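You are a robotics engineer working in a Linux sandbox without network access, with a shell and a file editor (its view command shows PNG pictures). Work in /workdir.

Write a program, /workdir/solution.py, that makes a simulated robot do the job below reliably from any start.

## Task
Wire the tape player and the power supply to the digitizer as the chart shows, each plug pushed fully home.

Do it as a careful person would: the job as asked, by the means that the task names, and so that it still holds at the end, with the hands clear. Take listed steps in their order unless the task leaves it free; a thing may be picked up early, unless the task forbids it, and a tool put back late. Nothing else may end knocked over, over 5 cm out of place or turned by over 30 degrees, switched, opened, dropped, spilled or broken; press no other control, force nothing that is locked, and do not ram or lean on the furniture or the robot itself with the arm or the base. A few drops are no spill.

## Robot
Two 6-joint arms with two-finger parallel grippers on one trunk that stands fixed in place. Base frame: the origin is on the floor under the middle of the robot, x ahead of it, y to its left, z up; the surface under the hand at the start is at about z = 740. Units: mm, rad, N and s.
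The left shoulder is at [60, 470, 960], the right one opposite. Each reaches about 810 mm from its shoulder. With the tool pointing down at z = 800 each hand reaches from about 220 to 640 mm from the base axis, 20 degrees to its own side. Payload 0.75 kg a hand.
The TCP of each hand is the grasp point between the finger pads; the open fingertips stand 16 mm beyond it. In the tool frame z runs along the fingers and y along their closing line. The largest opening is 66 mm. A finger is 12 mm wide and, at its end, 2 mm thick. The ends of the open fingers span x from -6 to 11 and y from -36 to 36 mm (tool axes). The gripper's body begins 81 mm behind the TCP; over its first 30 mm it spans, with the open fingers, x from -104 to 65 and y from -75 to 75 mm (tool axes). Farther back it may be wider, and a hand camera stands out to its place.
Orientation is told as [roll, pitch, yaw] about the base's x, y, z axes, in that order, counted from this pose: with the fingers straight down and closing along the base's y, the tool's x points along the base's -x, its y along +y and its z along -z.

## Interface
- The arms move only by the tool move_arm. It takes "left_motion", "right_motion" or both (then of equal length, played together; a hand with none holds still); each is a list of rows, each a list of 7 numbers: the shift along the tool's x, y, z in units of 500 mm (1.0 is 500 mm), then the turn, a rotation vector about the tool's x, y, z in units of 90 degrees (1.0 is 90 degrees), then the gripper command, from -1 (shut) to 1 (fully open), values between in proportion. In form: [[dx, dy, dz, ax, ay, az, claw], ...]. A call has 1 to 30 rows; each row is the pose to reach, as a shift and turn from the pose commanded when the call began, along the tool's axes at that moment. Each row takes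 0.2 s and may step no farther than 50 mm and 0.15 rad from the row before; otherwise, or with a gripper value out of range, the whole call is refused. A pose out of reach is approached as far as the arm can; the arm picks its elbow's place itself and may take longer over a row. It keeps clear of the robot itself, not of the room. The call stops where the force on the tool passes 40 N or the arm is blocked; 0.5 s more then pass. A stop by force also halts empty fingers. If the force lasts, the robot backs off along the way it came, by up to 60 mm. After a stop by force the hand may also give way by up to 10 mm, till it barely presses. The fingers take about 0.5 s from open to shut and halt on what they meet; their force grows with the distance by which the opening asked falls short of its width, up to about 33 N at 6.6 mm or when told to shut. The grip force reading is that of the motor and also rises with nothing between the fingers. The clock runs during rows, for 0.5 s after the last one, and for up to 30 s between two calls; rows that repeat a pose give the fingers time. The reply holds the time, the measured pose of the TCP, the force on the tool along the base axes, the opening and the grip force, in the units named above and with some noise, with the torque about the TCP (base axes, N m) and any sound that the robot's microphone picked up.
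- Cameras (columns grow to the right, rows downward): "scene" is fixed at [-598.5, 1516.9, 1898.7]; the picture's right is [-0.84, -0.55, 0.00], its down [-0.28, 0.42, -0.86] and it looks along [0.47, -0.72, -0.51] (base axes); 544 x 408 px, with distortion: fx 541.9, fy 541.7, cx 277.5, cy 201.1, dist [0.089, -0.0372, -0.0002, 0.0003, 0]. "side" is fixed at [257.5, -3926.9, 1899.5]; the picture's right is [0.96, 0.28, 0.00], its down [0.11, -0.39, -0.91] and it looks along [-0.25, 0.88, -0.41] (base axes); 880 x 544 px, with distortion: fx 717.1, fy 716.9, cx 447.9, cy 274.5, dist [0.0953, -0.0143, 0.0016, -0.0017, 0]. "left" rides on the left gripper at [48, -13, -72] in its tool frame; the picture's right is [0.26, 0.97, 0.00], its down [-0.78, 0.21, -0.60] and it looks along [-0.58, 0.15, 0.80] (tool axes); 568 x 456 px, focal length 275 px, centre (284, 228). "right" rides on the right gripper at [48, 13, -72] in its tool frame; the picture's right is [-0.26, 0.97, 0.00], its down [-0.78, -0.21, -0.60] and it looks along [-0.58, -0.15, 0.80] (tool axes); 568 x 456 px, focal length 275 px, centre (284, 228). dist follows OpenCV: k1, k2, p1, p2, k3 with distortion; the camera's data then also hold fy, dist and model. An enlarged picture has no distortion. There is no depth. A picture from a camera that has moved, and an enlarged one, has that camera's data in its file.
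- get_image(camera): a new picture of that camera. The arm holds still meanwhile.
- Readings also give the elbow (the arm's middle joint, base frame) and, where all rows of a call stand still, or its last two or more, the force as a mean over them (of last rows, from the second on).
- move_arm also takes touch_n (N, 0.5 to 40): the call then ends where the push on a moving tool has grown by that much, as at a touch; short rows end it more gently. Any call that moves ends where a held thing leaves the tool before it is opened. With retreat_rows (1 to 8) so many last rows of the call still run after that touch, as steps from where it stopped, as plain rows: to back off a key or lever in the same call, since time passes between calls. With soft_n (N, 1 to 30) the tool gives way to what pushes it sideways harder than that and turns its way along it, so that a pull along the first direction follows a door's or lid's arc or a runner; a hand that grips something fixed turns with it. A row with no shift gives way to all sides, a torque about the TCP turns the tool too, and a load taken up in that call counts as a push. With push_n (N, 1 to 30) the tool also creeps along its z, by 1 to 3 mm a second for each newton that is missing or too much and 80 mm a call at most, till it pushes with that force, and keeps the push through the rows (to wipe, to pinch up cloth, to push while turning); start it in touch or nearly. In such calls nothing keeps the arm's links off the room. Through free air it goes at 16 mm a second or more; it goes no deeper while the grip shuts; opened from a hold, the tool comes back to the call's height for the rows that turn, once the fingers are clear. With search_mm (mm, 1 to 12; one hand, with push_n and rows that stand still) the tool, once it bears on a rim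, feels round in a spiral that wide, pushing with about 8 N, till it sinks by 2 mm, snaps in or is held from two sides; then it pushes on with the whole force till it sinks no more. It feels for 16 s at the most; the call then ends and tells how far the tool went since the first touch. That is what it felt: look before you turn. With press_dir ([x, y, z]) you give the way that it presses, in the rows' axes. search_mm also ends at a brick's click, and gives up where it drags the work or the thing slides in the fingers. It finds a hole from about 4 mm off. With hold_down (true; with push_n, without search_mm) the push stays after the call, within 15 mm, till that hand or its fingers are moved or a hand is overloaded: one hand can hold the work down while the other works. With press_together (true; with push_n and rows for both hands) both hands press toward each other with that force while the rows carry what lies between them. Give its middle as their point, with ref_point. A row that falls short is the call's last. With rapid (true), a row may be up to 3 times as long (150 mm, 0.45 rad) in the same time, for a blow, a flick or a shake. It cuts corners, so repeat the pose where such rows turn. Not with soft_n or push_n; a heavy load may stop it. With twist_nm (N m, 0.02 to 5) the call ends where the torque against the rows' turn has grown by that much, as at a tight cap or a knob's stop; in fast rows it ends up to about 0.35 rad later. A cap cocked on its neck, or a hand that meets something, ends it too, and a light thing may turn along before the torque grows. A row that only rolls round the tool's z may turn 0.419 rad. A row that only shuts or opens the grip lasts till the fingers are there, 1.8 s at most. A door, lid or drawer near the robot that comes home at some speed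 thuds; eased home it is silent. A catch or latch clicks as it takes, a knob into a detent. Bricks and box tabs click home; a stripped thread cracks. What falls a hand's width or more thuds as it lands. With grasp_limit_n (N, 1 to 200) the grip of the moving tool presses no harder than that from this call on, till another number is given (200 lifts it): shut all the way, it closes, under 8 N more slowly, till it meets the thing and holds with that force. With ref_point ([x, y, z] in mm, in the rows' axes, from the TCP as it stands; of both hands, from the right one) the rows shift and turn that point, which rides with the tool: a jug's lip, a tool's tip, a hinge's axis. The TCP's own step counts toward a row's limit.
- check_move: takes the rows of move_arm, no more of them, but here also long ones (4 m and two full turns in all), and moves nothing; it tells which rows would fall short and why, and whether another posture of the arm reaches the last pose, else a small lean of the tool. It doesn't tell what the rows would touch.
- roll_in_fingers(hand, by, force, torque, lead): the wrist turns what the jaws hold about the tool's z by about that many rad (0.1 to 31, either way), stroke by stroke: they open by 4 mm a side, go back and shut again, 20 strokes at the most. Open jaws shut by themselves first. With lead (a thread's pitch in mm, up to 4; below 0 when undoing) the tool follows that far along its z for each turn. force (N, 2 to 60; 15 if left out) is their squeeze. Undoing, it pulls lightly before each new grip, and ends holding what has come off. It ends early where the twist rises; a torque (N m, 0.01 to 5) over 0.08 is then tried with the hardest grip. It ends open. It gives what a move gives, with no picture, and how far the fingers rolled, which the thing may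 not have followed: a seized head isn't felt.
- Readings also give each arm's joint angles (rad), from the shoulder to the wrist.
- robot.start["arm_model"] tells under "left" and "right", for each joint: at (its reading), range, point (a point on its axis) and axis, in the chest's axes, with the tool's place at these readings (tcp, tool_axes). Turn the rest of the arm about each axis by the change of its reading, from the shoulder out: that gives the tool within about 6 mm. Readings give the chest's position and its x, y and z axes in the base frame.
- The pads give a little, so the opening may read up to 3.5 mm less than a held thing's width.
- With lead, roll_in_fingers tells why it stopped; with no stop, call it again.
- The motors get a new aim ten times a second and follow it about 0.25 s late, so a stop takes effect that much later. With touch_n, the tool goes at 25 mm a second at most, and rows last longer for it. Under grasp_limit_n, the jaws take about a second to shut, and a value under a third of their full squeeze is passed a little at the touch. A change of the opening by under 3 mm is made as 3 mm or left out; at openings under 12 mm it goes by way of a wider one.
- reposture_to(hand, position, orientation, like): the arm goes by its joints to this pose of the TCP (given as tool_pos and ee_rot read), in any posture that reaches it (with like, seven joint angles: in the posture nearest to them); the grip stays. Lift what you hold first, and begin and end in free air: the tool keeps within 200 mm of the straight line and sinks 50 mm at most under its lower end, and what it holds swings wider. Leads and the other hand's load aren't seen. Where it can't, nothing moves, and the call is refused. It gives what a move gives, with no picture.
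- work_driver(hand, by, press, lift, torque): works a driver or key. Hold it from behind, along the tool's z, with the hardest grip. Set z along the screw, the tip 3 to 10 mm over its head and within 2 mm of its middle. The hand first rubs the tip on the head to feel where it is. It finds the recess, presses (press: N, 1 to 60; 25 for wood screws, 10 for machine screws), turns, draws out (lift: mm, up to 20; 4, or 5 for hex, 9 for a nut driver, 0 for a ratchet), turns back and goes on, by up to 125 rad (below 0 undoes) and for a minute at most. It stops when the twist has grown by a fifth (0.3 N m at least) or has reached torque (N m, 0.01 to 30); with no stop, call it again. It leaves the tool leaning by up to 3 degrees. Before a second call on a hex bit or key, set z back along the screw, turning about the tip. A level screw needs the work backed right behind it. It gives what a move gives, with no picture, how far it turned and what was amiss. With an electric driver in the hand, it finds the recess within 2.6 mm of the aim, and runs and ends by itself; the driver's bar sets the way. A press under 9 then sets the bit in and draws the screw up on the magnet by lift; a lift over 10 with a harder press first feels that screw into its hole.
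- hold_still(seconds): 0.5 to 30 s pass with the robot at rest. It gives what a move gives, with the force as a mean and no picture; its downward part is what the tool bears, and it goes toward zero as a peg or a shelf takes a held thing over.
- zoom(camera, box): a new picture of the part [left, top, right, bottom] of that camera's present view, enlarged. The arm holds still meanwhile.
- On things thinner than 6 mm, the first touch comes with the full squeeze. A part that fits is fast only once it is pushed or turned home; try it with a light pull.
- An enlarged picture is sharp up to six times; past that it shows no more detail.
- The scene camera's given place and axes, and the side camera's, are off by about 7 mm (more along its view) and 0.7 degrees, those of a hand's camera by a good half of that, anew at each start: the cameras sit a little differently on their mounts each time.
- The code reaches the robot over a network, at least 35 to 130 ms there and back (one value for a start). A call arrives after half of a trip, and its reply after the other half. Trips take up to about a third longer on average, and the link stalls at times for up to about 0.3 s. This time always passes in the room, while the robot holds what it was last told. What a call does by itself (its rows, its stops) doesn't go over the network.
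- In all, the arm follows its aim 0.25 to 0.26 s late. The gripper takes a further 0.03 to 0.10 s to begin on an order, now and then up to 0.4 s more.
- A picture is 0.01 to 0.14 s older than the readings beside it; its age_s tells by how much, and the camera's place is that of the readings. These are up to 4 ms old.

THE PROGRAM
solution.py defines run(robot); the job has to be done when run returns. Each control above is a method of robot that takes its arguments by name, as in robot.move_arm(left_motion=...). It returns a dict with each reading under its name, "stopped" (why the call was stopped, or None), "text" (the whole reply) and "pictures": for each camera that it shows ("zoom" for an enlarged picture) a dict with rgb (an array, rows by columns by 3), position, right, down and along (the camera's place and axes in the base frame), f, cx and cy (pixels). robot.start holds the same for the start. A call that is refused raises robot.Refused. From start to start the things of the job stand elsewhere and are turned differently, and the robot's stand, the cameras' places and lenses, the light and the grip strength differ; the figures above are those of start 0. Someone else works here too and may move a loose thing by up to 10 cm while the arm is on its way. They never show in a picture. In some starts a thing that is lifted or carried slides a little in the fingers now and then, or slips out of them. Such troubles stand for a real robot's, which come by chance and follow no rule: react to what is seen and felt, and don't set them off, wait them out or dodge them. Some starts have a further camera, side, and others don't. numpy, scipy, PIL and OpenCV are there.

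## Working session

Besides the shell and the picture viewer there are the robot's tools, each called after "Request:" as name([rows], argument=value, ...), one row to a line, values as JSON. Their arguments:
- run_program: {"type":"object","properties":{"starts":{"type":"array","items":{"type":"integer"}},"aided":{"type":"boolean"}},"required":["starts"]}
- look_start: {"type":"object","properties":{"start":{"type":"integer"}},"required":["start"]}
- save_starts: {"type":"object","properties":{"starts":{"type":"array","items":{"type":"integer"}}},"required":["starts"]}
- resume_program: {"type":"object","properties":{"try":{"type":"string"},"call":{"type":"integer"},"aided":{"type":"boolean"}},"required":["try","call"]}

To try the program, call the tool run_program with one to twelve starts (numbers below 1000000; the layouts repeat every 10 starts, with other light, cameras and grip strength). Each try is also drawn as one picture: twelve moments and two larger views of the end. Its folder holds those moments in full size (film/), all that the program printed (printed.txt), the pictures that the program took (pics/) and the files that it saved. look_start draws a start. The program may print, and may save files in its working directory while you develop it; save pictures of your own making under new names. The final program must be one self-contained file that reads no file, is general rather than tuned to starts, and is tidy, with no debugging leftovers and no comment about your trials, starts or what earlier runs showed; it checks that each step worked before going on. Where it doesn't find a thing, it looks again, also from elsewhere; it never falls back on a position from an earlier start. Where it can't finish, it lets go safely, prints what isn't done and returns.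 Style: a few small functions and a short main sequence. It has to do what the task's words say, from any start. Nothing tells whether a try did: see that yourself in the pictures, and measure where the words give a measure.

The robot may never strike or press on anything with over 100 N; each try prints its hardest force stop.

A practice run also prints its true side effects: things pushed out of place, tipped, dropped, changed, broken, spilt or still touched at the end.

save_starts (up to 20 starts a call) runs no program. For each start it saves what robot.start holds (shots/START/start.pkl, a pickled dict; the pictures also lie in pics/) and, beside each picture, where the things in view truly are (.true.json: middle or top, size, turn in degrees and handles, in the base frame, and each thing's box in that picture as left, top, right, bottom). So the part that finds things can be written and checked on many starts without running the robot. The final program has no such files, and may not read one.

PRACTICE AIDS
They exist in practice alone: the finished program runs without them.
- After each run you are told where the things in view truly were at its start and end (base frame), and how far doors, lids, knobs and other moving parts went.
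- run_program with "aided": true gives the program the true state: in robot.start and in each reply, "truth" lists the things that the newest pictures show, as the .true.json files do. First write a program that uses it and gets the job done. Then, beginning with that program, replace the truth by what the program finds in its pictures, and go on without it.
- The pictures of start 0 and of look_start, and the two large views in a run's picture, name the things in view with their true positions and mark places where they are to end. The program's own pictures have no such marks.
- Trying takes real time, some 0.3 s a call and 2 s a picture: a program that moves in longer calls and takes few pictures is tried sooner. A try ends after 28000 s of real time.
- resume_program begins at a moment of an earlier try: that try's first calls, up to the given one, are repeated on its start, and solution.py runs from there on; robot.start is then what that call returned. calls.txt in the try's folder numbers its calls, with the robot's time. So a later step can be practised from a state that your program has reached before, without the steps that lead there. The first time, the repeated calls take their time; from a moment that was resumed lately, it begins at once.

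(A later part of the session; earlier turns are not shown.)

```bash
cd /workdir && ls && wc -l src/*.py && cat dev/build.sh && cat dev/hook.py && cat src/a_base.py
```

```text
__pycache__
dev
pics
runs
shots
solution.py
src
start0
tmp
  281 src/a_base.py
  143 src/b_vision.py
  194 src/c_boxes.py
  174 src/d_plugs.py
  180 src/f_cell.py
   88 src/g_survey.py
  160 src/h_plan.py
  221 src/i_act.py
   81 src/z_main.py
 1522 total
#!/bin/bash
# build.sh [experiment file]  -> solution.py with development hooks
cd /workdir; cat src/*.py $1 dev/hook.py > solution.py; python3 -m py_compile solution.py && wc -l solution.py; date


# ======== development hooks
import pickle as _pickle, traceback as _tb, zlib as _zlib, time as _time
np.set_printoptions(precision=1, suppress=True, linewidth=220, legacy="1.25")
_LOG, _FITS, _NOTES, _CELLS = [], [], [], []


def note(*a, fit=None, quiet=False):
    def f(x):
        if isinstance(x, (float, np.floating)): return round(float(x), 2)
        if isinstance(x, (list, tuple)): return type(x)(f(y) for y in x)
        return x
    if fit is not None and fit.count: _FITS.append((len(_LOG) - 1, fit.relative, fit.points, fit.good))
    if not quiet: _NOTES.append(" ".join([f"[{len(_LOG) - 1}]"] + [" ".join(str(f(x)).replace("array", "").split()) for x in a]))


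class _Spy:
    def __init__(self, robot):
        self._r, self.start, self.Refused = robot, robot.start, robot.Refused
        _LOG.append(("start", {}, robot.start))

    def __getattr__(self, name):
        def call(**k):
            o = getattr(self._r, name)(**k)
            c = _CELLS[-1] if _CELLS else None
            kept = dict(o, pictures={n: dict(p, rgb=cv2.imencode(".jpg", p["rgb"][..., ::-1], [cv2.IMWRITE_JPEG_QUALITY, 97, cv2.IMWRITE_JPEG_SAMPLING_FACTOR, cv2.IMWRITE_JPEG_SAMPLING_FACTOR_444])[1]) for n, p in (o.get("pictures") or {}).items()})
            _LOG.append((name, k, kept, c and dict(arms=[(a.offset.copy(), a.mount.copy(), a.aim.copy()) for a in c.arms], table=c.table, stand=c.arms[0].stand.copy(), boxes=[None if b.frame is None else b.frame.copy() for b in c.boxes], filled=[set(b.filled) for b in c.boxes], plugs=[(p.colour, p.frame, (p.crowded, p.covered)) for p in c.plugs])))
            if o.get("stopped") or o.get("sound"): note("!!", name, o.get("stopped"), o.get("sound"))
            return o
        return call


_cell_init = Cell.__init__
def _init(self, robot):
    _cell_init(self, robot); _CELLS.append(self)
Cell.__init__ = _init
_run = run


def run(robot):
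    try:
        _run(_Spy(robot))
    except Exception:
        _NOTES.append(_tb.format_exc()); raise
    finally:
        _pickle.dump(_LOG, open("log.pkl", "wb")); _pickle.dump(_FITS, open("fits.pkl", "wb"))
        open("notes.txt", "w").write("\n".join(_NOTES) + f"\ncpu {_time.process_time():.0f} s, {sum(e[0] in ('zoom', 'get_image') for e in _LOG)} pictures\n")
"""Wire the tape player and the power supply to the digitizer as the chart shows.

The arms first calibrate their joints and cameras on the boxes. Each plug is then found,
gripped, measured in the fingers, lined up with its jack by eye, pushed home and checked.
Lengths are in mm, angles in rad, and poses are 4 x 4 matrices in the base frame.
"""
import contextlib
import itertools

import cv2
import numpy as np
from scipy.spatial.transform import Rotation

DEG = np.pi / 180
UP = np.array([0., 0., 1.])


class Trouble(Exception):
    """A step did not work and has to be done over."""


class OutOfReach(Trouble):
    """No arm gets there."""


class Lost(Trouble):
    """A box, given as the argument, is not where it was."""


# ---------------------------------------------------------------- poses

def pose(position=(0, 0, 0), turn=(0, 0, 0)):
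    """The pose with this position and rotation vector."""
    T = np.eye(4)
    T[:3, :3], T[:3, 3] = cv2.Rodrigues(np.array(turn, float))[0], position
    return T


def pose_of_axes(position, axes):
    return pose(position, Rotation.from_matrix(np.transpose(axes)).as_rotvec())


def inv(T):
    return np.linalg.inv(T)


def carry(T, points):
    return points @ T[:3, :3].T + T[:3, 3]


def twist(T):
    """Position and rotation vector of a pose, as six numbers."""
    return np.r_[T[:3, 3], Rotation.from_matrix(T[:3, :3]).as_rotvec()]


def moved(T, step):
    """The pose after a shift and turn along its own axes."""
    return T @ pose(step[:3], step[3:])


def adjoint(T):
    """Maps small steps along the axes of T to the frame that T is given in."""
    R = T[:3, :3]
    return np.block([[R, np.cross(T[:3, 3], R.T).T], [0 * R, R]])


def level(position, yaw):
    """An upright frame whose x axis has this heading."""
    return pose(position, UP * yaw)


def heading(v):
    return np.arctan2(v[1], v[0])


def wrap(angle):
    return (angle + np.pi) % (2 * np.pi) - np.pi


def unit(v):
    return v / np.maximum(np.linalg.norm(v, axis=-1, keepdims=True), 1e-9)


def hand(position, yaw, pitch=0., roll=0.):
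    """A tool pose: fingers down, leaning by pitch toward the heading yaw."""
    return level(position, yaw) @ pose(turn=(roll, 0, 0)) @ pose(turn=(0, np.pi - pitch, 0))


def raised(T, dz):
    return pose(UP * dz) @ T


def spread(mm, degrees):
    """Standard deviations for the six numbers of a twist."""
    return np.r_[np.ones(3) * mm, np.ones(3) * degrees * DEG]


# ---------------------------------------------------------------- arms

JOINTS = [0, 1, 3, 4, 5, 6]
OPENING, HAND_LENGTH, ARM_LENGTH = 66., 199.7, 604.
PICTURE, FOCAL_LENGTH = np.array([568, 456]), 275.
ARM_PLAY = np.r_[np.array([1, 1, 1, 1.5, 1.5, 2.5]) * DEG, spread((2.5, 2.5, 6), .4)]
STILL = np.array([.5, .5, .7, 1.2, 1.2, 2.5]) / 1000
STIFFNESS = np.array([150, 265, 310, 53, 190, 50]) * 1000


class Arm:
    """One arm with its calibration: the tilt of its stand, joint offsets and the camera's mount."""

    def __init__(self, robot, side):
        start, model = robot.start, robot.start["arm_model"][side]
        chest = np.array(start["chest position"])
        self.robot, self.side, self.reply = robot, side, start
        self.home = np.array(model["at"])[JOINTS]
        self.limits = np.array(model["range"])[JOINTS]
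        self.points = np.array(model["point"])[JOINTS] + chest
        self.axes = unit(np.array(model["axis"])[JOINTS])
        self.home_tool = pose_of_axes(model["tcp"] + chest, model["tool_axes"])
        self.shoulder = self.points[1]
        self.stand, self.offset, self.sag = np.eye(4), np.zeros(6), np.zeros(6)
        self.aim = self.joint_readings()
        self.given_mount = inv(self.tool_reading()) @ camera_reading(start["pictures"][side])
        self.mount = self.given_mount
        self.opening = OPENING

    def chain(self, q):
        """Tool pose, a point on each joint's axis, and the Jacobian in the tool's axes."""
        T, points, axes = self.stand, [], []
        for point, axis, angle in zip(self.points, self.axes, q - self.home):
            points.append(carry(T, point))
            axes.append(T[:3, :3] @ axis)
            joint = pose(turn=axis * angle)
            joint[:3, 3] = point - joint[:3, :3] @ point
            T = T @ joint
        T = T @ self.home_tool
        points, axes, R = np.array(points), np.array(axes), T[:3, :3]
        return T, points, np.hstack([np.cross(axes, T[:3, 3] - points) @ R, axes @ R]).T

    def tool_at(self, q):
        return self.chain(q)[0]

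    def solve(self, target, q=None):
        """Joint angles for a tool pose, with the elbow up; None if it is out of reach."""
        if q is None:
            azimuth = heading(target[:3, 3] - HAND_LENGTH * target[:3, 2] - self.shoulder)
            here = heading(self.home_tool[:3, 3] - self.shoulder)
            roll = wrap(heading(np.cross(target[:3, 1], UP)) - azimuth)
            q = np.array([self.home[0] + self.axes[0, 2] * wrap(azimuth - here), .4, 1.5, 0, 1.1,
                          roll * np.sign(self.axes[5, 2])])
        if np.linalg.norm(target[:3, 3] - HAND_LENGTH * target[:3, 2] - carry(self.stand, self.shoulder)) > ARM_LENGTH:
            return None
        scale = np.array([1, 1, 1, 200, 200, 200])
        for _ in range(40):
            T, _, J = self.chain(q)
            error, J = twist(inv(T) @ target) * scale, J * scale[:, None]
            if np.abs(error).max() < .01:
                return q
            step = np.linalg.solve(J.T @ J + 4 * np.eye(6), J.T @ error)
            q = q + step * min(1, .4 / np.abs(step).max())
        return None

    def read(self, name):
        return np.array(self.reply[f"{self.side}_{name}"])

    def tool_reading(self):
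        turn = Rotation.from_euler("xyz", self.read("ee_rot")).as_rotvec()
        return self.stand @ pose(self.read("tool_pos"), turn) @ pose(turn=(0, np.pi, 0))

    def joint_readings(self):
        """The joint readings, freed of their rounding by the finer reading of the tool."""
        rounded = self.read("joint angles")[JOINTS]
        T, _, J = self.chain(rounded)
        J = J / spread(.1, .05)[:, None]
        error = twist(inv(T) @ self.tool_reading()) / spread(.1, .05)
        return rounded + np.linalg.solve(J.T @ J + np.eye(6) / .0005 ** 2, J.T @ error)

    def joints(self):
        return self.joint_readings() + self.offset

    def tool(self):
        return self.tool_at(self.joints())

    def send(self, path, **options):
        """Command these joint angles, a row each. False if the arm fell short."""
        units = np.r_[[500] * 3, [np.pi / 2] * 3]
        for i in range(0, len(path), 30):
            start = inv(self.tool_at(self.aim))
            rows = [np.r_[twist(start @ self.tool_at(q - self.offset)) / units, 2 * self.opening / OPENING - 1].tolist()
                    for q in path[i:i + 30]]
            self.reply = self.robot.move_arm(**{f"{self.side}_motion": rows}, **options)
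            if self.reply["stopped"] or "out of reach" in self.reply["text"]:
                self.aim = self.joint_readings()
                return False
            self.aim = path[i:i + 30][-1] - self.offset
        return True

    def follow(self, postures, stride=40., settle=2, **options):
        """Command a smooth way through these joint angles, at most stride mm a row."""
        corners = np.array([self.aim + self.offset, *postures])
        fine = np.vstack([corners[:1]] + [np.linspace(a, b, 9)[1:] for a, b in zip(corners, corners[1:])])
        tools = [self.tool_at(q) for q in fine]
        steps = [twist(inv(a) @ b).reshape(2, 3) for a, b in zip(tools, tools[1:])]
        length = np.r_[0, np.cumsum((np.linalg.norm(steps, axis=2) / (stride, .13)).max(axis=1) + 1e-6)]
        times = np.linspace(0, 1, int(1.5 * length[-1]) + 2)[1:]
        way = np.r_[3 * times ** 2 - 2 * times ** 3, [1] * settle] * length[-1]
        return self.send(np.transpose([np.interp(way, length, angles) for angles in fine.T]), **options)

    def friction(self, q):
        """Middle and half width of the band by which the command can lead the joints at rest."""
        joints = self.chain(q)[1]
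        reach = np.linalg.norm((joints[4] - joints[1])[:2])
        return (self.sag + np.array([0, 8 - .069 * reach, -6, 0, 0, 0]) / 1000,
                np.array([2.3, 7 + .028 * reach, 4.5, 2, 2.7, 2.2]) / 1000)

    def move(self, postures, force=(0, 0, 0), **options):
        """Go through these joint angles, leading by what friction and a force on the tool take."""
        before, path = self.joints(), []
        for a, b in zip([before, *postures], postures):
            way = np.where(np.abs(b - a) > STILL, np.sign(b - a), 0)
            middle, band = self.friction(b)
            path += [a + middle + way * band, b + middle + way * band]
        T, _, J = self.chain(b)
        path[-1] = path[-1] + (force @ T[:3, :3]) @ J[:3] / STIFFNESS
        arrived = self.follow(path, **options)
        if arrived and not np.any(force):
            self.sag = self.sag + .4 * np.abs(way) * np.clip(b - self.joints(), -.008, .008)
        return arrived

    def glide(self, target, stride=15., **options):
        """Move the tool to a pose along a straight line."""
        start, postures = self.tool(), [self.joints()]
        step = twist(inv(start) @ target)
        for part in np.linspace(0, 1, int(np.linalg.norm(step[:3]) / 25) + 2)[1:]:
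            postures.append(self.solve(moved(start, step * part), postures[-1]))
            if postures[-1] is None:
                raise OutOfReach(f"the {self.side} arm can't reach")
        return self.move(postures[1:], stride=stride, **options)

    def settle(self, target, point, tolerance, tries=6):
        """Bring the tool to a pose, till this point of it is within the tolerance; gives what is left."""
        def miss():
            return np.linalg.norm((carry(self.tool(), point) - carry(target, point)) / tolerance)
        for _ in range(tries):
            if miss() < 1:
                break
            self.glide(target, stride=10)
        return miss()

    def grip(self, opening):
        """Set the fingers with the arm at rest; gives the width that they stop at."""
        self.opening = opening
        self.send([self.aim + self.offset] * 5)
        return float(self.read("grip_width"))

    def reposture(self, q):
        """Let the robot find its own way to these joint angles."""
        T = inv(self.stand) @ self.tool_at(q - self.offset)
        turn = Rotation.from_matrix((T @ pose(turn=(0, np.pi, 0)))[:3, :3]).as_euler("xyz")
        self.reply = self.robot.reposture_to(hand=self.side, position=T[:3, 3].tolist(), orientation=turn.tolist(),
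                                             like=np.insert(q - self.offset, 2, 0).tolist())
        self.aim = self.joint_readings() if self.reply["stopped"] else q - self.offset

    def look(self, box=None):
        """A picture from the hand's camera, enlarged if a box is given."""
        if box is None:
            picture = self.robot.get_image(camera=self.side)["pictures"][self.side]
        else:
            picture = self.robot.zoom(camera=self.side, box=[int(v) for v in box])["pictures"]["zoom"]
        return View(self, picture)

    def look_at(self, point, zoom):
        """A picture enlarged so many times round a point."""
        x, y, z = carry(inv(self.tool() @ self.mount), point)
        half = PICTURE / zoom / 2
        middle = np.clip(PICTURE / 2 + FOCAL_LENGTH * np.array([x, y]) / max(z, 1), half, PICTURE - half)
        return self.look((*(middle - half), *(middle + half)))


def camera_reading(picture):
    return pose_of_axes(picture["position"], [picture[k] for k in ("right", "down", "along")])
```

```bash
cd /workdir && cat src/b_vision.py src/c_boxes.py
```

```text
# ---------------------------------------------------------------- pictures

# Sections of a finger in the tool frame: z, least and most x, least and most y outward from its pad.
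FINGER = [(15, -2, 8.3, .5, 2), (-30, -18, 15, 4.7, 25), (-42, -23, 21, 5.7, 36), (-62, -30, 24, 7, 40)]
FINGER_PIECES = np.array([[(x, y, z) for z, *sides in pair for x in sides[:2] for y in sides[2:]]
                          for pair in zip(FINGER, FINGER[1:])])


class View:
    """A picture of a hand camera with the joint readings at which it was taken."""

    def __init__(self, arm, picture):
        self.arm, self.rgb, self.f = arm, picture["rgb"], picture["f"]
        self.centre = np.array([picture["cx"], picture["cy"]]) - .5
        self.size = np.array(self.rgb.shape[1::-1])
        self.width = float(arm.read("grip_width"))
        self.q = arm.joint_readings()
        q = arm.solve(arm.stand @ camera_reading(picture) @ inv(arm.given_mount), self.q)
        if q is not None and np.abs(q - self.q).max() > .004:
            self.q = q
        lab = cv2.cvtColor(self.rgb.astype(np.float32) / 255, cv2.COLOR_RGB2Lab)
        self.lab = cv2.GaussianBlur(lab, (0, 0), .8)
        self.clear = self.finger_free((-1, 1), 1.5)

    def tool(self):
        return self.arm.tool_at(self.q + self.arm.offset)

    def camera(self):
        return self.tool() @ self.arm.mount

    def pixels(self, points):
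        """Pixels of points that are given in the camera's frame."""
        return np.clip(self.centre + self.f * points[..., :2] / np.maximum(points[..., 2:], 1.), -2e4, 2e4)

    def project(self, points):
        return self.pixels(carry(inv(self.camera()), points))

    def on_level(self, pixels, z):
        """Where the rays through these pixels meet the height z."""
        camera = self.camera()
        rays = np.insert((pixels - self.centre) / self.f, 2, 1, axis=-1) @ camera[:3, :3].T
        return camera[:3, 3] + rays * (camera[2, 3] - z) / np.maximum(-rays[..., 2:], 1e-3)

    def cover(self, solids):
        """Mask of what these convex solids hide."""
        mask = np.zeros(self.rgb.shape[:2], np.uint8)
        for points in solids:
            cv2.fillConvexPoly(mask, cv2.convexHull(self.project(points).astype(np.int32)), 1)
        return mask

    def finger_free(self, sides, margin):
        """Mask of what shows past the fingers on these sides, with a margin in mm."""
        fingers = [carry(self.tool(), (piece + (0, self.width / 2, 0)) * (1, side, 1))
                   for piece in FINGER_PIECES for side in sides]
        distance = cv2.distanceTransform(1 - self.cover(fingers), cv2.DIST_L2, 3)
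        return (distance > margin * self.f / 90).astype(np.uint8)

    def hide(self, solids):
        """Leave out what lies behind these solids."""
        self.clear = self.clear * (1 - cv2.dilate(self.cover(solids), np.ones((5, 5))))
        return self


def sample(image, pixels, how=cv2.INTER_LINEAR):
    """Values of an image at these pixels; zero outside of it."""
    grid = pixels.reshape(len(pixels), -1, 2).astype(np.float32)
    return cv2.remap(image, grid, None, how).reshape(pixels.shape[:-1] + image.shape[2:])


def find_edges(view, pixels, normals, reach):
    """For each pixel, how far along its normal the best edge lies, and how steep that is."""
    steps = np.arange(-np.ceil(reach) - 1, np.ceil(reach) + 1.1, .5)
    beside = np.array([-1.2, 0, 1.2])[:, None] * (normals[:, None, ::-1] * (1, -1))
    grid = (pixels[:, None] + steps[:, None] * normals[:, None])[:, :, None] + beside[:, None]
    profile = sample(view.lab, np.clip(grid, 0, view.size - 1)).mean(axis=2)
    slope = np.linalg.norm(profile[:, 2:] - profile[:, :-2], axis=2)
    peak = (slope[:, 1:-1] >= slope[:, :-2]) & (slope[:, 1:-1] >= slope[:, 2:])
    k = np.argmax(np.sqrt(slope[:, 1:-1]) * peak * np.exp(-(steps[2:-2] / reach) ** 2), axis=1)
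    left, top, right = (slope[np.arange(len(k)), k + i] for i in range(3))
    fine = np.clip(.25 * (right - left) / np.maximum(2 * top - left - right, 1e-6), -.25, .25)
    return steps[k + 2] + fine, top * peak.any(axis=1)


class Fit:
    """The pose of a thing in a view, from the edges of its outline.

    outline(eye) gives the edge points that show from there, with their directions and how
    true each is (mm). The pose stays near the guess by the standard deviations in play.
    """

    def __init__(self, view, outline, guess, play, reach, clear=None):
        clear = view.clear if clear is None else clear
        first = inv(view.camera()) @ guess
        self.view, self.relative = view, first
        self.info, self.count, self.quality = np.zeros((6, 6)), 0, 0.
        blur = max(1., view.f / 500)
        for width in np.geomspace(max(reach, 2 * blur), 2 * blur, 7).tolist() + [2 * blur] * 2:
            points, tangents, slack = outline(inv(self.relative)[:3, 3])
            seen = carry(self.relative, points)
            keep = (seen[:, 2] > 30) & (np.abs(view.pixels(seen) - view.size / 2) < view.size / 2 - 4).all(axis=1)
            if keep.sum() > 5:
                keep &= sample(clear, view.pixels(seen), cv2.INTER_NEAREST) > 0
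            if keep.sum() <= 5:
                self.info, self.count, self.quality = np.zeros((6, 6)), 0, 0.
                return
            points, tangents, slack, seen = points[keep], tangents[keep], slack[keep], seen[keep]
            pixels, scale = view.pixels(seen), view.f / seen[:, 2]
            along = unit(view.pixels(carry(self.relative, points + .1 * tangents)) - pixels)
            normals = along[:, ::-1] * (1, -1)
            offset, steep = find_edges(view, pixels, normals, width)
            push = np.c_[normals, -(normals * seen[:, :2]).sum(axis=1) / seen[:, 2]] * scale[:, None]
            push = push @ self.relative[:3, :3]
            J = np.hstack([push, np.cross(points, push)])
            noise = np.hypot(.4 * blur, slack * scale)
            step, tolerance = np.zeros(6), np.maximum(noise, width / 4)
            pull = twist(inv(self.relative) @ first) / play ** 2
            for _ in range(4):
                miss = (offset - J @ step) / tolerance
                weight = np.clip(steep - 1, 0, 3) / 3 / (1 + miss ** 2) ** 2 / noise ** 2
                self.info = J.T @ (J * weight[:, None])
                step = np.linalg.solve(self.info + np.diag(play ** -2.), J.T @ (weight * offset) + pull)
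            self.relative = moved(self.relative, step)
            self.good = (np.abs(offset - J @ step) < 1.6 * noise) & (steep > 1.5)
            self.points, self.count, self.quality = points, int(self.good.sum()), self.good.mean()

    def pose(self):
        return self.view.camera() @ self.relative

    def whitener(self, floor):
        """W such that W @ twist is the error in standard deviations, with at least this floor."""
        info = self.info - self.info @ np.linalg.solve(self.info + np.diag(floor ** -2.), self.info)
        values, vectors = np.linalg.eigh(info * np.outer(floor, floor))
        return np.sqrt(np.maximum(values, 0))[:, None] * vectors.T / floor


def tints(rgb):
    """How red, yellow and blue each pixel is, whatever its brightness."""
    r, g, b = np.moveaxis(rgb.astype(np.float32), -1, 0)
    total = r + g + b + 30
    return {"red": (r - np.maximum(g, b)) / total, "yellow": (np.minimum(r, g) - b) / total,
            "blue": (b - r) / total}


# ---------------------------------------------------------------- the boxes

TABLE, JACK_HEIGHT, JACK_RADIUS, PLUG_RADIUS, FEET = 740., 45., 9.2, 6.5, 4.6


def segment(a, b, normals, slack, spacing=6.):
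    """Rows of point, direction, the normals of the faces on both sides, and slack."""
    a, b = np.array(a, float), np.array(b, float)
    n = max(2, int(np.linalg.norm(b - a) / spacing))
    return [np.r_[a + (b - a) * (i + .5) / n, unit(b - a), normals[0], normals[1], slack] for i in range(n)]


def block(xs, ys, zs, spacing=np.inf):
    """Points that fill a cuboid, or only its corners."""
    spans = (np.unique(np.linspace(a, b, int((b - a) / spacing) + 2)) for a, b in (xs, ys, zs))
    return np.array(list(itertools.product(*spans)))


class Box:
    """A device. Its frame lies on the table under the middle of its front, x pointing into it."""

    def __init__(self, name, size, jacks, panel=None):
        self.name, self.jacks, self.frame, self.filled = name, jacks, None, set()
        self.width, self.depth, self.height = size
        front, top, left = (-1, 0, 0), (0, 0, 1), (0, 1, 0)
        x0, x1, y, z = .9, self.depth - .9, self.width / 2 - .7, self.height - .9
        rows = segment((x0, -y, z), (x0, y, z), (front, top), .7, 4)
        rows += segment((x1, -y, z), (x1, y, z), (top, top), .7)
        rows += segment((x0, -y, FEET), (x0, y, FEET), (front, front), 1., 6)
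        for s in (-1, 1):
            side = np.multiply(left, s)
            rows += segment((x0, s * y, z), (x1, s * y, z), (side, top), .7)
            rows += segment((x0, s * y, FEET), (x0, s * y, z), (side, front), .7, 4)
        if panel:
            normal, corners = panel
            for a, b in zip(corners, np.roll(corners, 1, axis=0)):
                rows += segment(a + .08 * (b - a), b - .08 * (b - a), (normal, normal), .2, 5)
        for y, a in itertools.product(jacks.values(), np.arange(32) * np.pi / 16):
            rim = (-.15, y + JACK_RADIUS * np.cos(a), JACK_HEIGHT + JACK_RADIUS * np.sin(a))
            rows.append(np.r_[rim, 0, -np.sin(a), np.cos(a), front, front, .12])
        self.edges = np.array(rows)
        self.paint = (("red", block((0, 0), np.add((-4, 4), jacks["red"]), (41, 49))) if "red" in jacks
                      else ("blue", block((10, 130), (-45, 45), (self.height,) * 2, 50)))

    def outline(self, eye):
        rays = unit(eye - self.edges[:, :3])
        facing = np.maximum((rays * self.edges[:, 6:9]).sum(axis=1), (rays * self.edges[:, 9:12]).sum(axis=1))
        edges = self.edges[facing > .15]
        return edges[:, :3], edges[:, 3:6], edges[:, 12]

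    def jack(self, colour):
        return self.frame @ pose((0, self.jacks[colour], JACK_HEIGHT))

    def fit_jack(self, view, colour, guess, play):
        """The fit of the whole box, told as the pose of one jack."""
        origin = np.array([0, self.jacks[colour], JACK_HEIGHT])

        def outline(eye):
            points, tangents, slack = self.outline(eye + origin)
            return points - origin, tangents, slack
        return Fit(view, outline, guess, play, view.f / 45)

    def place_by_jack(self, colour, jack):
        self.frame = upright(jack @ pose((0, -self.jacks[colour], -JACK_HEIGHT)), self.frame[2, 3])

    def body(self, margin=0.):
        half = self.width / 2 + margin
        return carry(self.frame, block((-margin, self.depth + margin), (-half, half), (0, self.height + margin)))

    def plug_bodies(self):
        return [carry(self.jack(colour), block((-42, 0), (-7, 7), (-8, 7))) for colour in self.filled]

    def distance(self, points):
        """How far these points are outside the box and the plugs in it."""
        local, half = carry(inv(self.frame), points), np.array([self.depth, self.width, self.height]) / 2
        beyond = np.abs(local - half * (1, 0, 1)) - half
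        gaps = [np.linalg.norm(np.maximum(beyond, 0), axis=-1) + np.minimum(beyond.max(axis=-1), 0)]
        for colour in self.filled:
            y = self.jacks[colour]
            nearest = np.clip(local, (-40, y, JACK_HEIGHT), (0, y, JACK_HEIGHT))
            gaps.append(np.linalg.norm(local - nearest, axis=-1) - PLUG_RADIUS)
        return np.min(gaps, axis=0)

    def painted(self, view, frame, shifts=np.zeros((1, 3))):
        """How much of the box's own colour shows where it should, for each shift of a frame."""
        paint = np.float32(tints(view.rgb)[self.paint[0]] > .1) - .4 * view.clear
        return sample(paint, view.project(carry(frame, self.paint[1])[:, None] + shifts)).mean(axis=0)

    def likely_frames(self, view):
        """The frames that suit a view best, up to 12 cm and 40 degrees from the present one."""
        dx, dy = (cv2.Sobel(view.lab, cv2.CV_32F, *order) / 4 for order in ((1, 0), (0, 1)))
        steep = np.array([np.linalg.norm(dx * np.cos(a) + dy * np.sin(a), axis=2) for a in np.arange(8) * np.pi / 8])
        sharp, grow = np.float32((steep > 3) & (steep > .95 * steep.max(axis=0))), np.ones((int(view.f / 40) | 1,) * 2)
        edges = [(cv2.dilate(image, grow) - .4) * view.clear for image in sharp]
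        shifts, found = block((-120, 120), (-120, 120), (0, 0), 6), []
        for turn in np.arange(-39, 40, 3) * DEG:
            frame = self.frame @ pose(turn=UP * turn)
            points, tangents, _ = (rows[::3] for rows in self.outline(carry(inv(frame), view.camera()[:3, 3])))
            along = view.project(carry(frame, points + tangents)) - view.project(carry(frame, points))
            bins = np.round(heading(along.T) * 8 / np.pi + 4).astype(int) % 8
            pixels = view.project(carry(frame, points)[:, None] + shifts)
            scores = 15 * self.painted(view, frame, shifts)
            scores += sum(sample(edges[k], pixels[bins == k]).sum(axis=0) for k in set(bins))
            found.append((scores.max(), pose(shifts[scores.argmax()]) @ frame))
        return [frame for _, frame in sorted(found, key=lambda item: -item[0])[:6]]

    def find_in(self, view):
        """Set the frame by a view, also if the box has been moved. False if it isn't seen."""
        fits = [Fit(view, self.outline, frame, spread((6, 6, 1), (.3, .3, 3)), view.f / 40)
                for frame in [self.frame] + self.likely_frames(view)]
        fit = max(fits, key=lambda fit: fit.count * fit.quality ** 2)
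        note("find", self.name, fit.count, fit.quality, self.painted(view, fit.pose())[0], twist(inv(self.frame) @ fit.pose()) / spread(1, 1), fit=fit)
        stayed = np.linalg.norm((fit.pose() - self.frame)[:3, 3]) < 4
        if fit.count < (40 if stayed else 70) or fit.quality < .6 or self.painted(view, fit.pose())[0] < -.15:
            return False
        self.frame = upright(fit.pose(), self.frame[2, 3])
        return True


def make_boxes():
    label = np.array([(0, y, z) for y, z in ((50, 25), (151, 25), (151, 65), (50, 65))])
    display = np.array([(x, y, 75) for x, y in ((73.4, -48), (126.5, -48), (126.5, 48), (73.4, 48))])
    return (Box("tape player", (360, 250, 90), {"red": -30, "white": -75, "yellow": -120}, ((-1, 0, 0), label)),
            Box("digitizer", (240, 140, 75), {"yellow": 75, "white": 30, "red": -15, "black": -80}, (UP, display)),
            Box("power supply", (110, 140, 75), {"black": 0}))


def find_discs(view, colour, z):
    """Places of the round patches of this colour that have the size of a jack."""
    mask = (cv2.GaussianBlur(tints(view.rgb)[colour], (0, 0), .7) > .17).astype(np.uint8)
    for contour in cv2.findContours(mask, cv2.RETR_EXTERNAL, cv2.CHAIN_APPROX_NONE)[0]:
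        if len(contour) < 14:
            continue
        centre, axes, _ = cv2.fitEllipse(contour)
        place = view.on_level(np.array(centre), z)
        expected = 2 * JACK_RADIUS * view.f / carry(inv(view.camera()), place)[2]
        if .55 < max(axes) / expected < 1.6 and cv2.contourArea(contour) > .7 * axes[0] * axes[1]:
            yield place


def spot_by_jacks(view, boxes, table):
    """Fits of the boxes whose red and yellow jacks show in a view; needs no calibration."""
    fits, eye = {}, view.camera()[:3, 3]
    reds, yellows = (list(find_discs(view, colour, table + JACK_HEIGHT)) for colour in ("red", "yellow"))
    for red, yellow, box in itertools.product(reds, yellows, boxes):
        span = box.jacks["red"] - box.jacks["yellow"]
        scale = abs(span) / np.linalg.norm(red - yellow)
        middle, yaw = eye + scale * ((red + yellow) / 2 - eye), heading((red - yellow) / span) - np.pi / 2
        if not .8 < scale < 1.25 or np.cos(yaw - heading(middle - eye)) < .3:
            continue
        to_frame = pose((0, -box.jacks["white"], -JACK_HEIGHT))
        for swing in np.array([0, -4, 4, -8, 8]) * DEG:
            axis = unit(np.cross(middle - eye, red - yellow))
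            guess = pose(middle, axis * swing) @ level((0, 0, 0), yaw) @ to_frame
            fit = Fit(view, box.outline, guess, spread(15, 5), view.f / 35)
            if fit.quality > .55 and fit.count > max(70, fits[box].count if box in fits else 0):
                fits[box] = fit
    return fits


def calibrate(arms, sightings, table):
    """Adjust the arms' calibration, the boxes' frames and the table's height to all sightings."""
    boxes, pivot = list({box: 0 for box, _ in sightings}), pose((400, 0, TABLE))
    play = np.r_[np.tile(ARM_PLAY, 2), 10, .5 * DEG, .5 * DEG, np.tile([300, 300, 3], len(boxes))]
    whiteners = [fit.whitener(spread(.4, .1)) for _, fit in sightings]
    for tolerance in (1e3, 100, 30, 10, 5, 4, 4, 4, 4):
        state = [np.r_[arm.offset, twist(inv(arm.given_mount) @ arm.mount)] for arm in arms]
        state = np.r_[np.ravel(state), table - TABLE, twist(arms[0].stand)[3:5], np.zeros(3 * len(boxes))]
        H, g, misses = np.diag(play ** -2), -state / play ** 2, []
        for (box, fit), W in zip(sightings, whiteners):
            arm, J = fit.view.arm, np.zeros((6, len(play)))
            a, b = 12 * arms.index(arm), 27 + 3 * boxes.index(box)
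            J[:, a:a + 6] = adjoint(inv(arm.mount @ fit.relative)) @ arm.chain(fit.view.q + arm.offset)[2]
            J[:, a + 6:a + 12] = adjoint(inv(fit.relative))
            J[:, 25:27] = adjoint(inv(fit.pose()) @ pivot)[:, 3:5]
            J[2, 24] = J[0, b] = J[1, b + 1] = J[5, b + 2] = -1
            error, J = W @ twist(inv(fit.pose()) @ box.frame), W @ J
            weight = 1 / (1 + error @ error / tolerance ** 2)
            H, g = H + weight * J.T @ J, g + weight * J.T @ error
            misses.append(np.linalg.norm(error))
        step = np.linalg.solve(H, g)
        table += step[24]
        for arm, part in zip(arms, step[:24].reshape(2, 12)):
            arm.offset, arm.mount = arm.offset + part[:6], moved(arm.mount, part[6:])
            arm.stand = pivot @ pose(turn=(*step[25:27], 0)) @ inv(pivot) @ arm.stand
        for box, (x, y, yaw) in zip(boxes, step[27:].reshape(-1, 3)):
            box.frame = box.frame @ level((x, y, table - box.frame[2, 3]), yaw)
    return table, np.array(misses)


def upright(T, z):
    return level((T[0, 3], T[1, 3], z), heading(T[:3, 0]))
```

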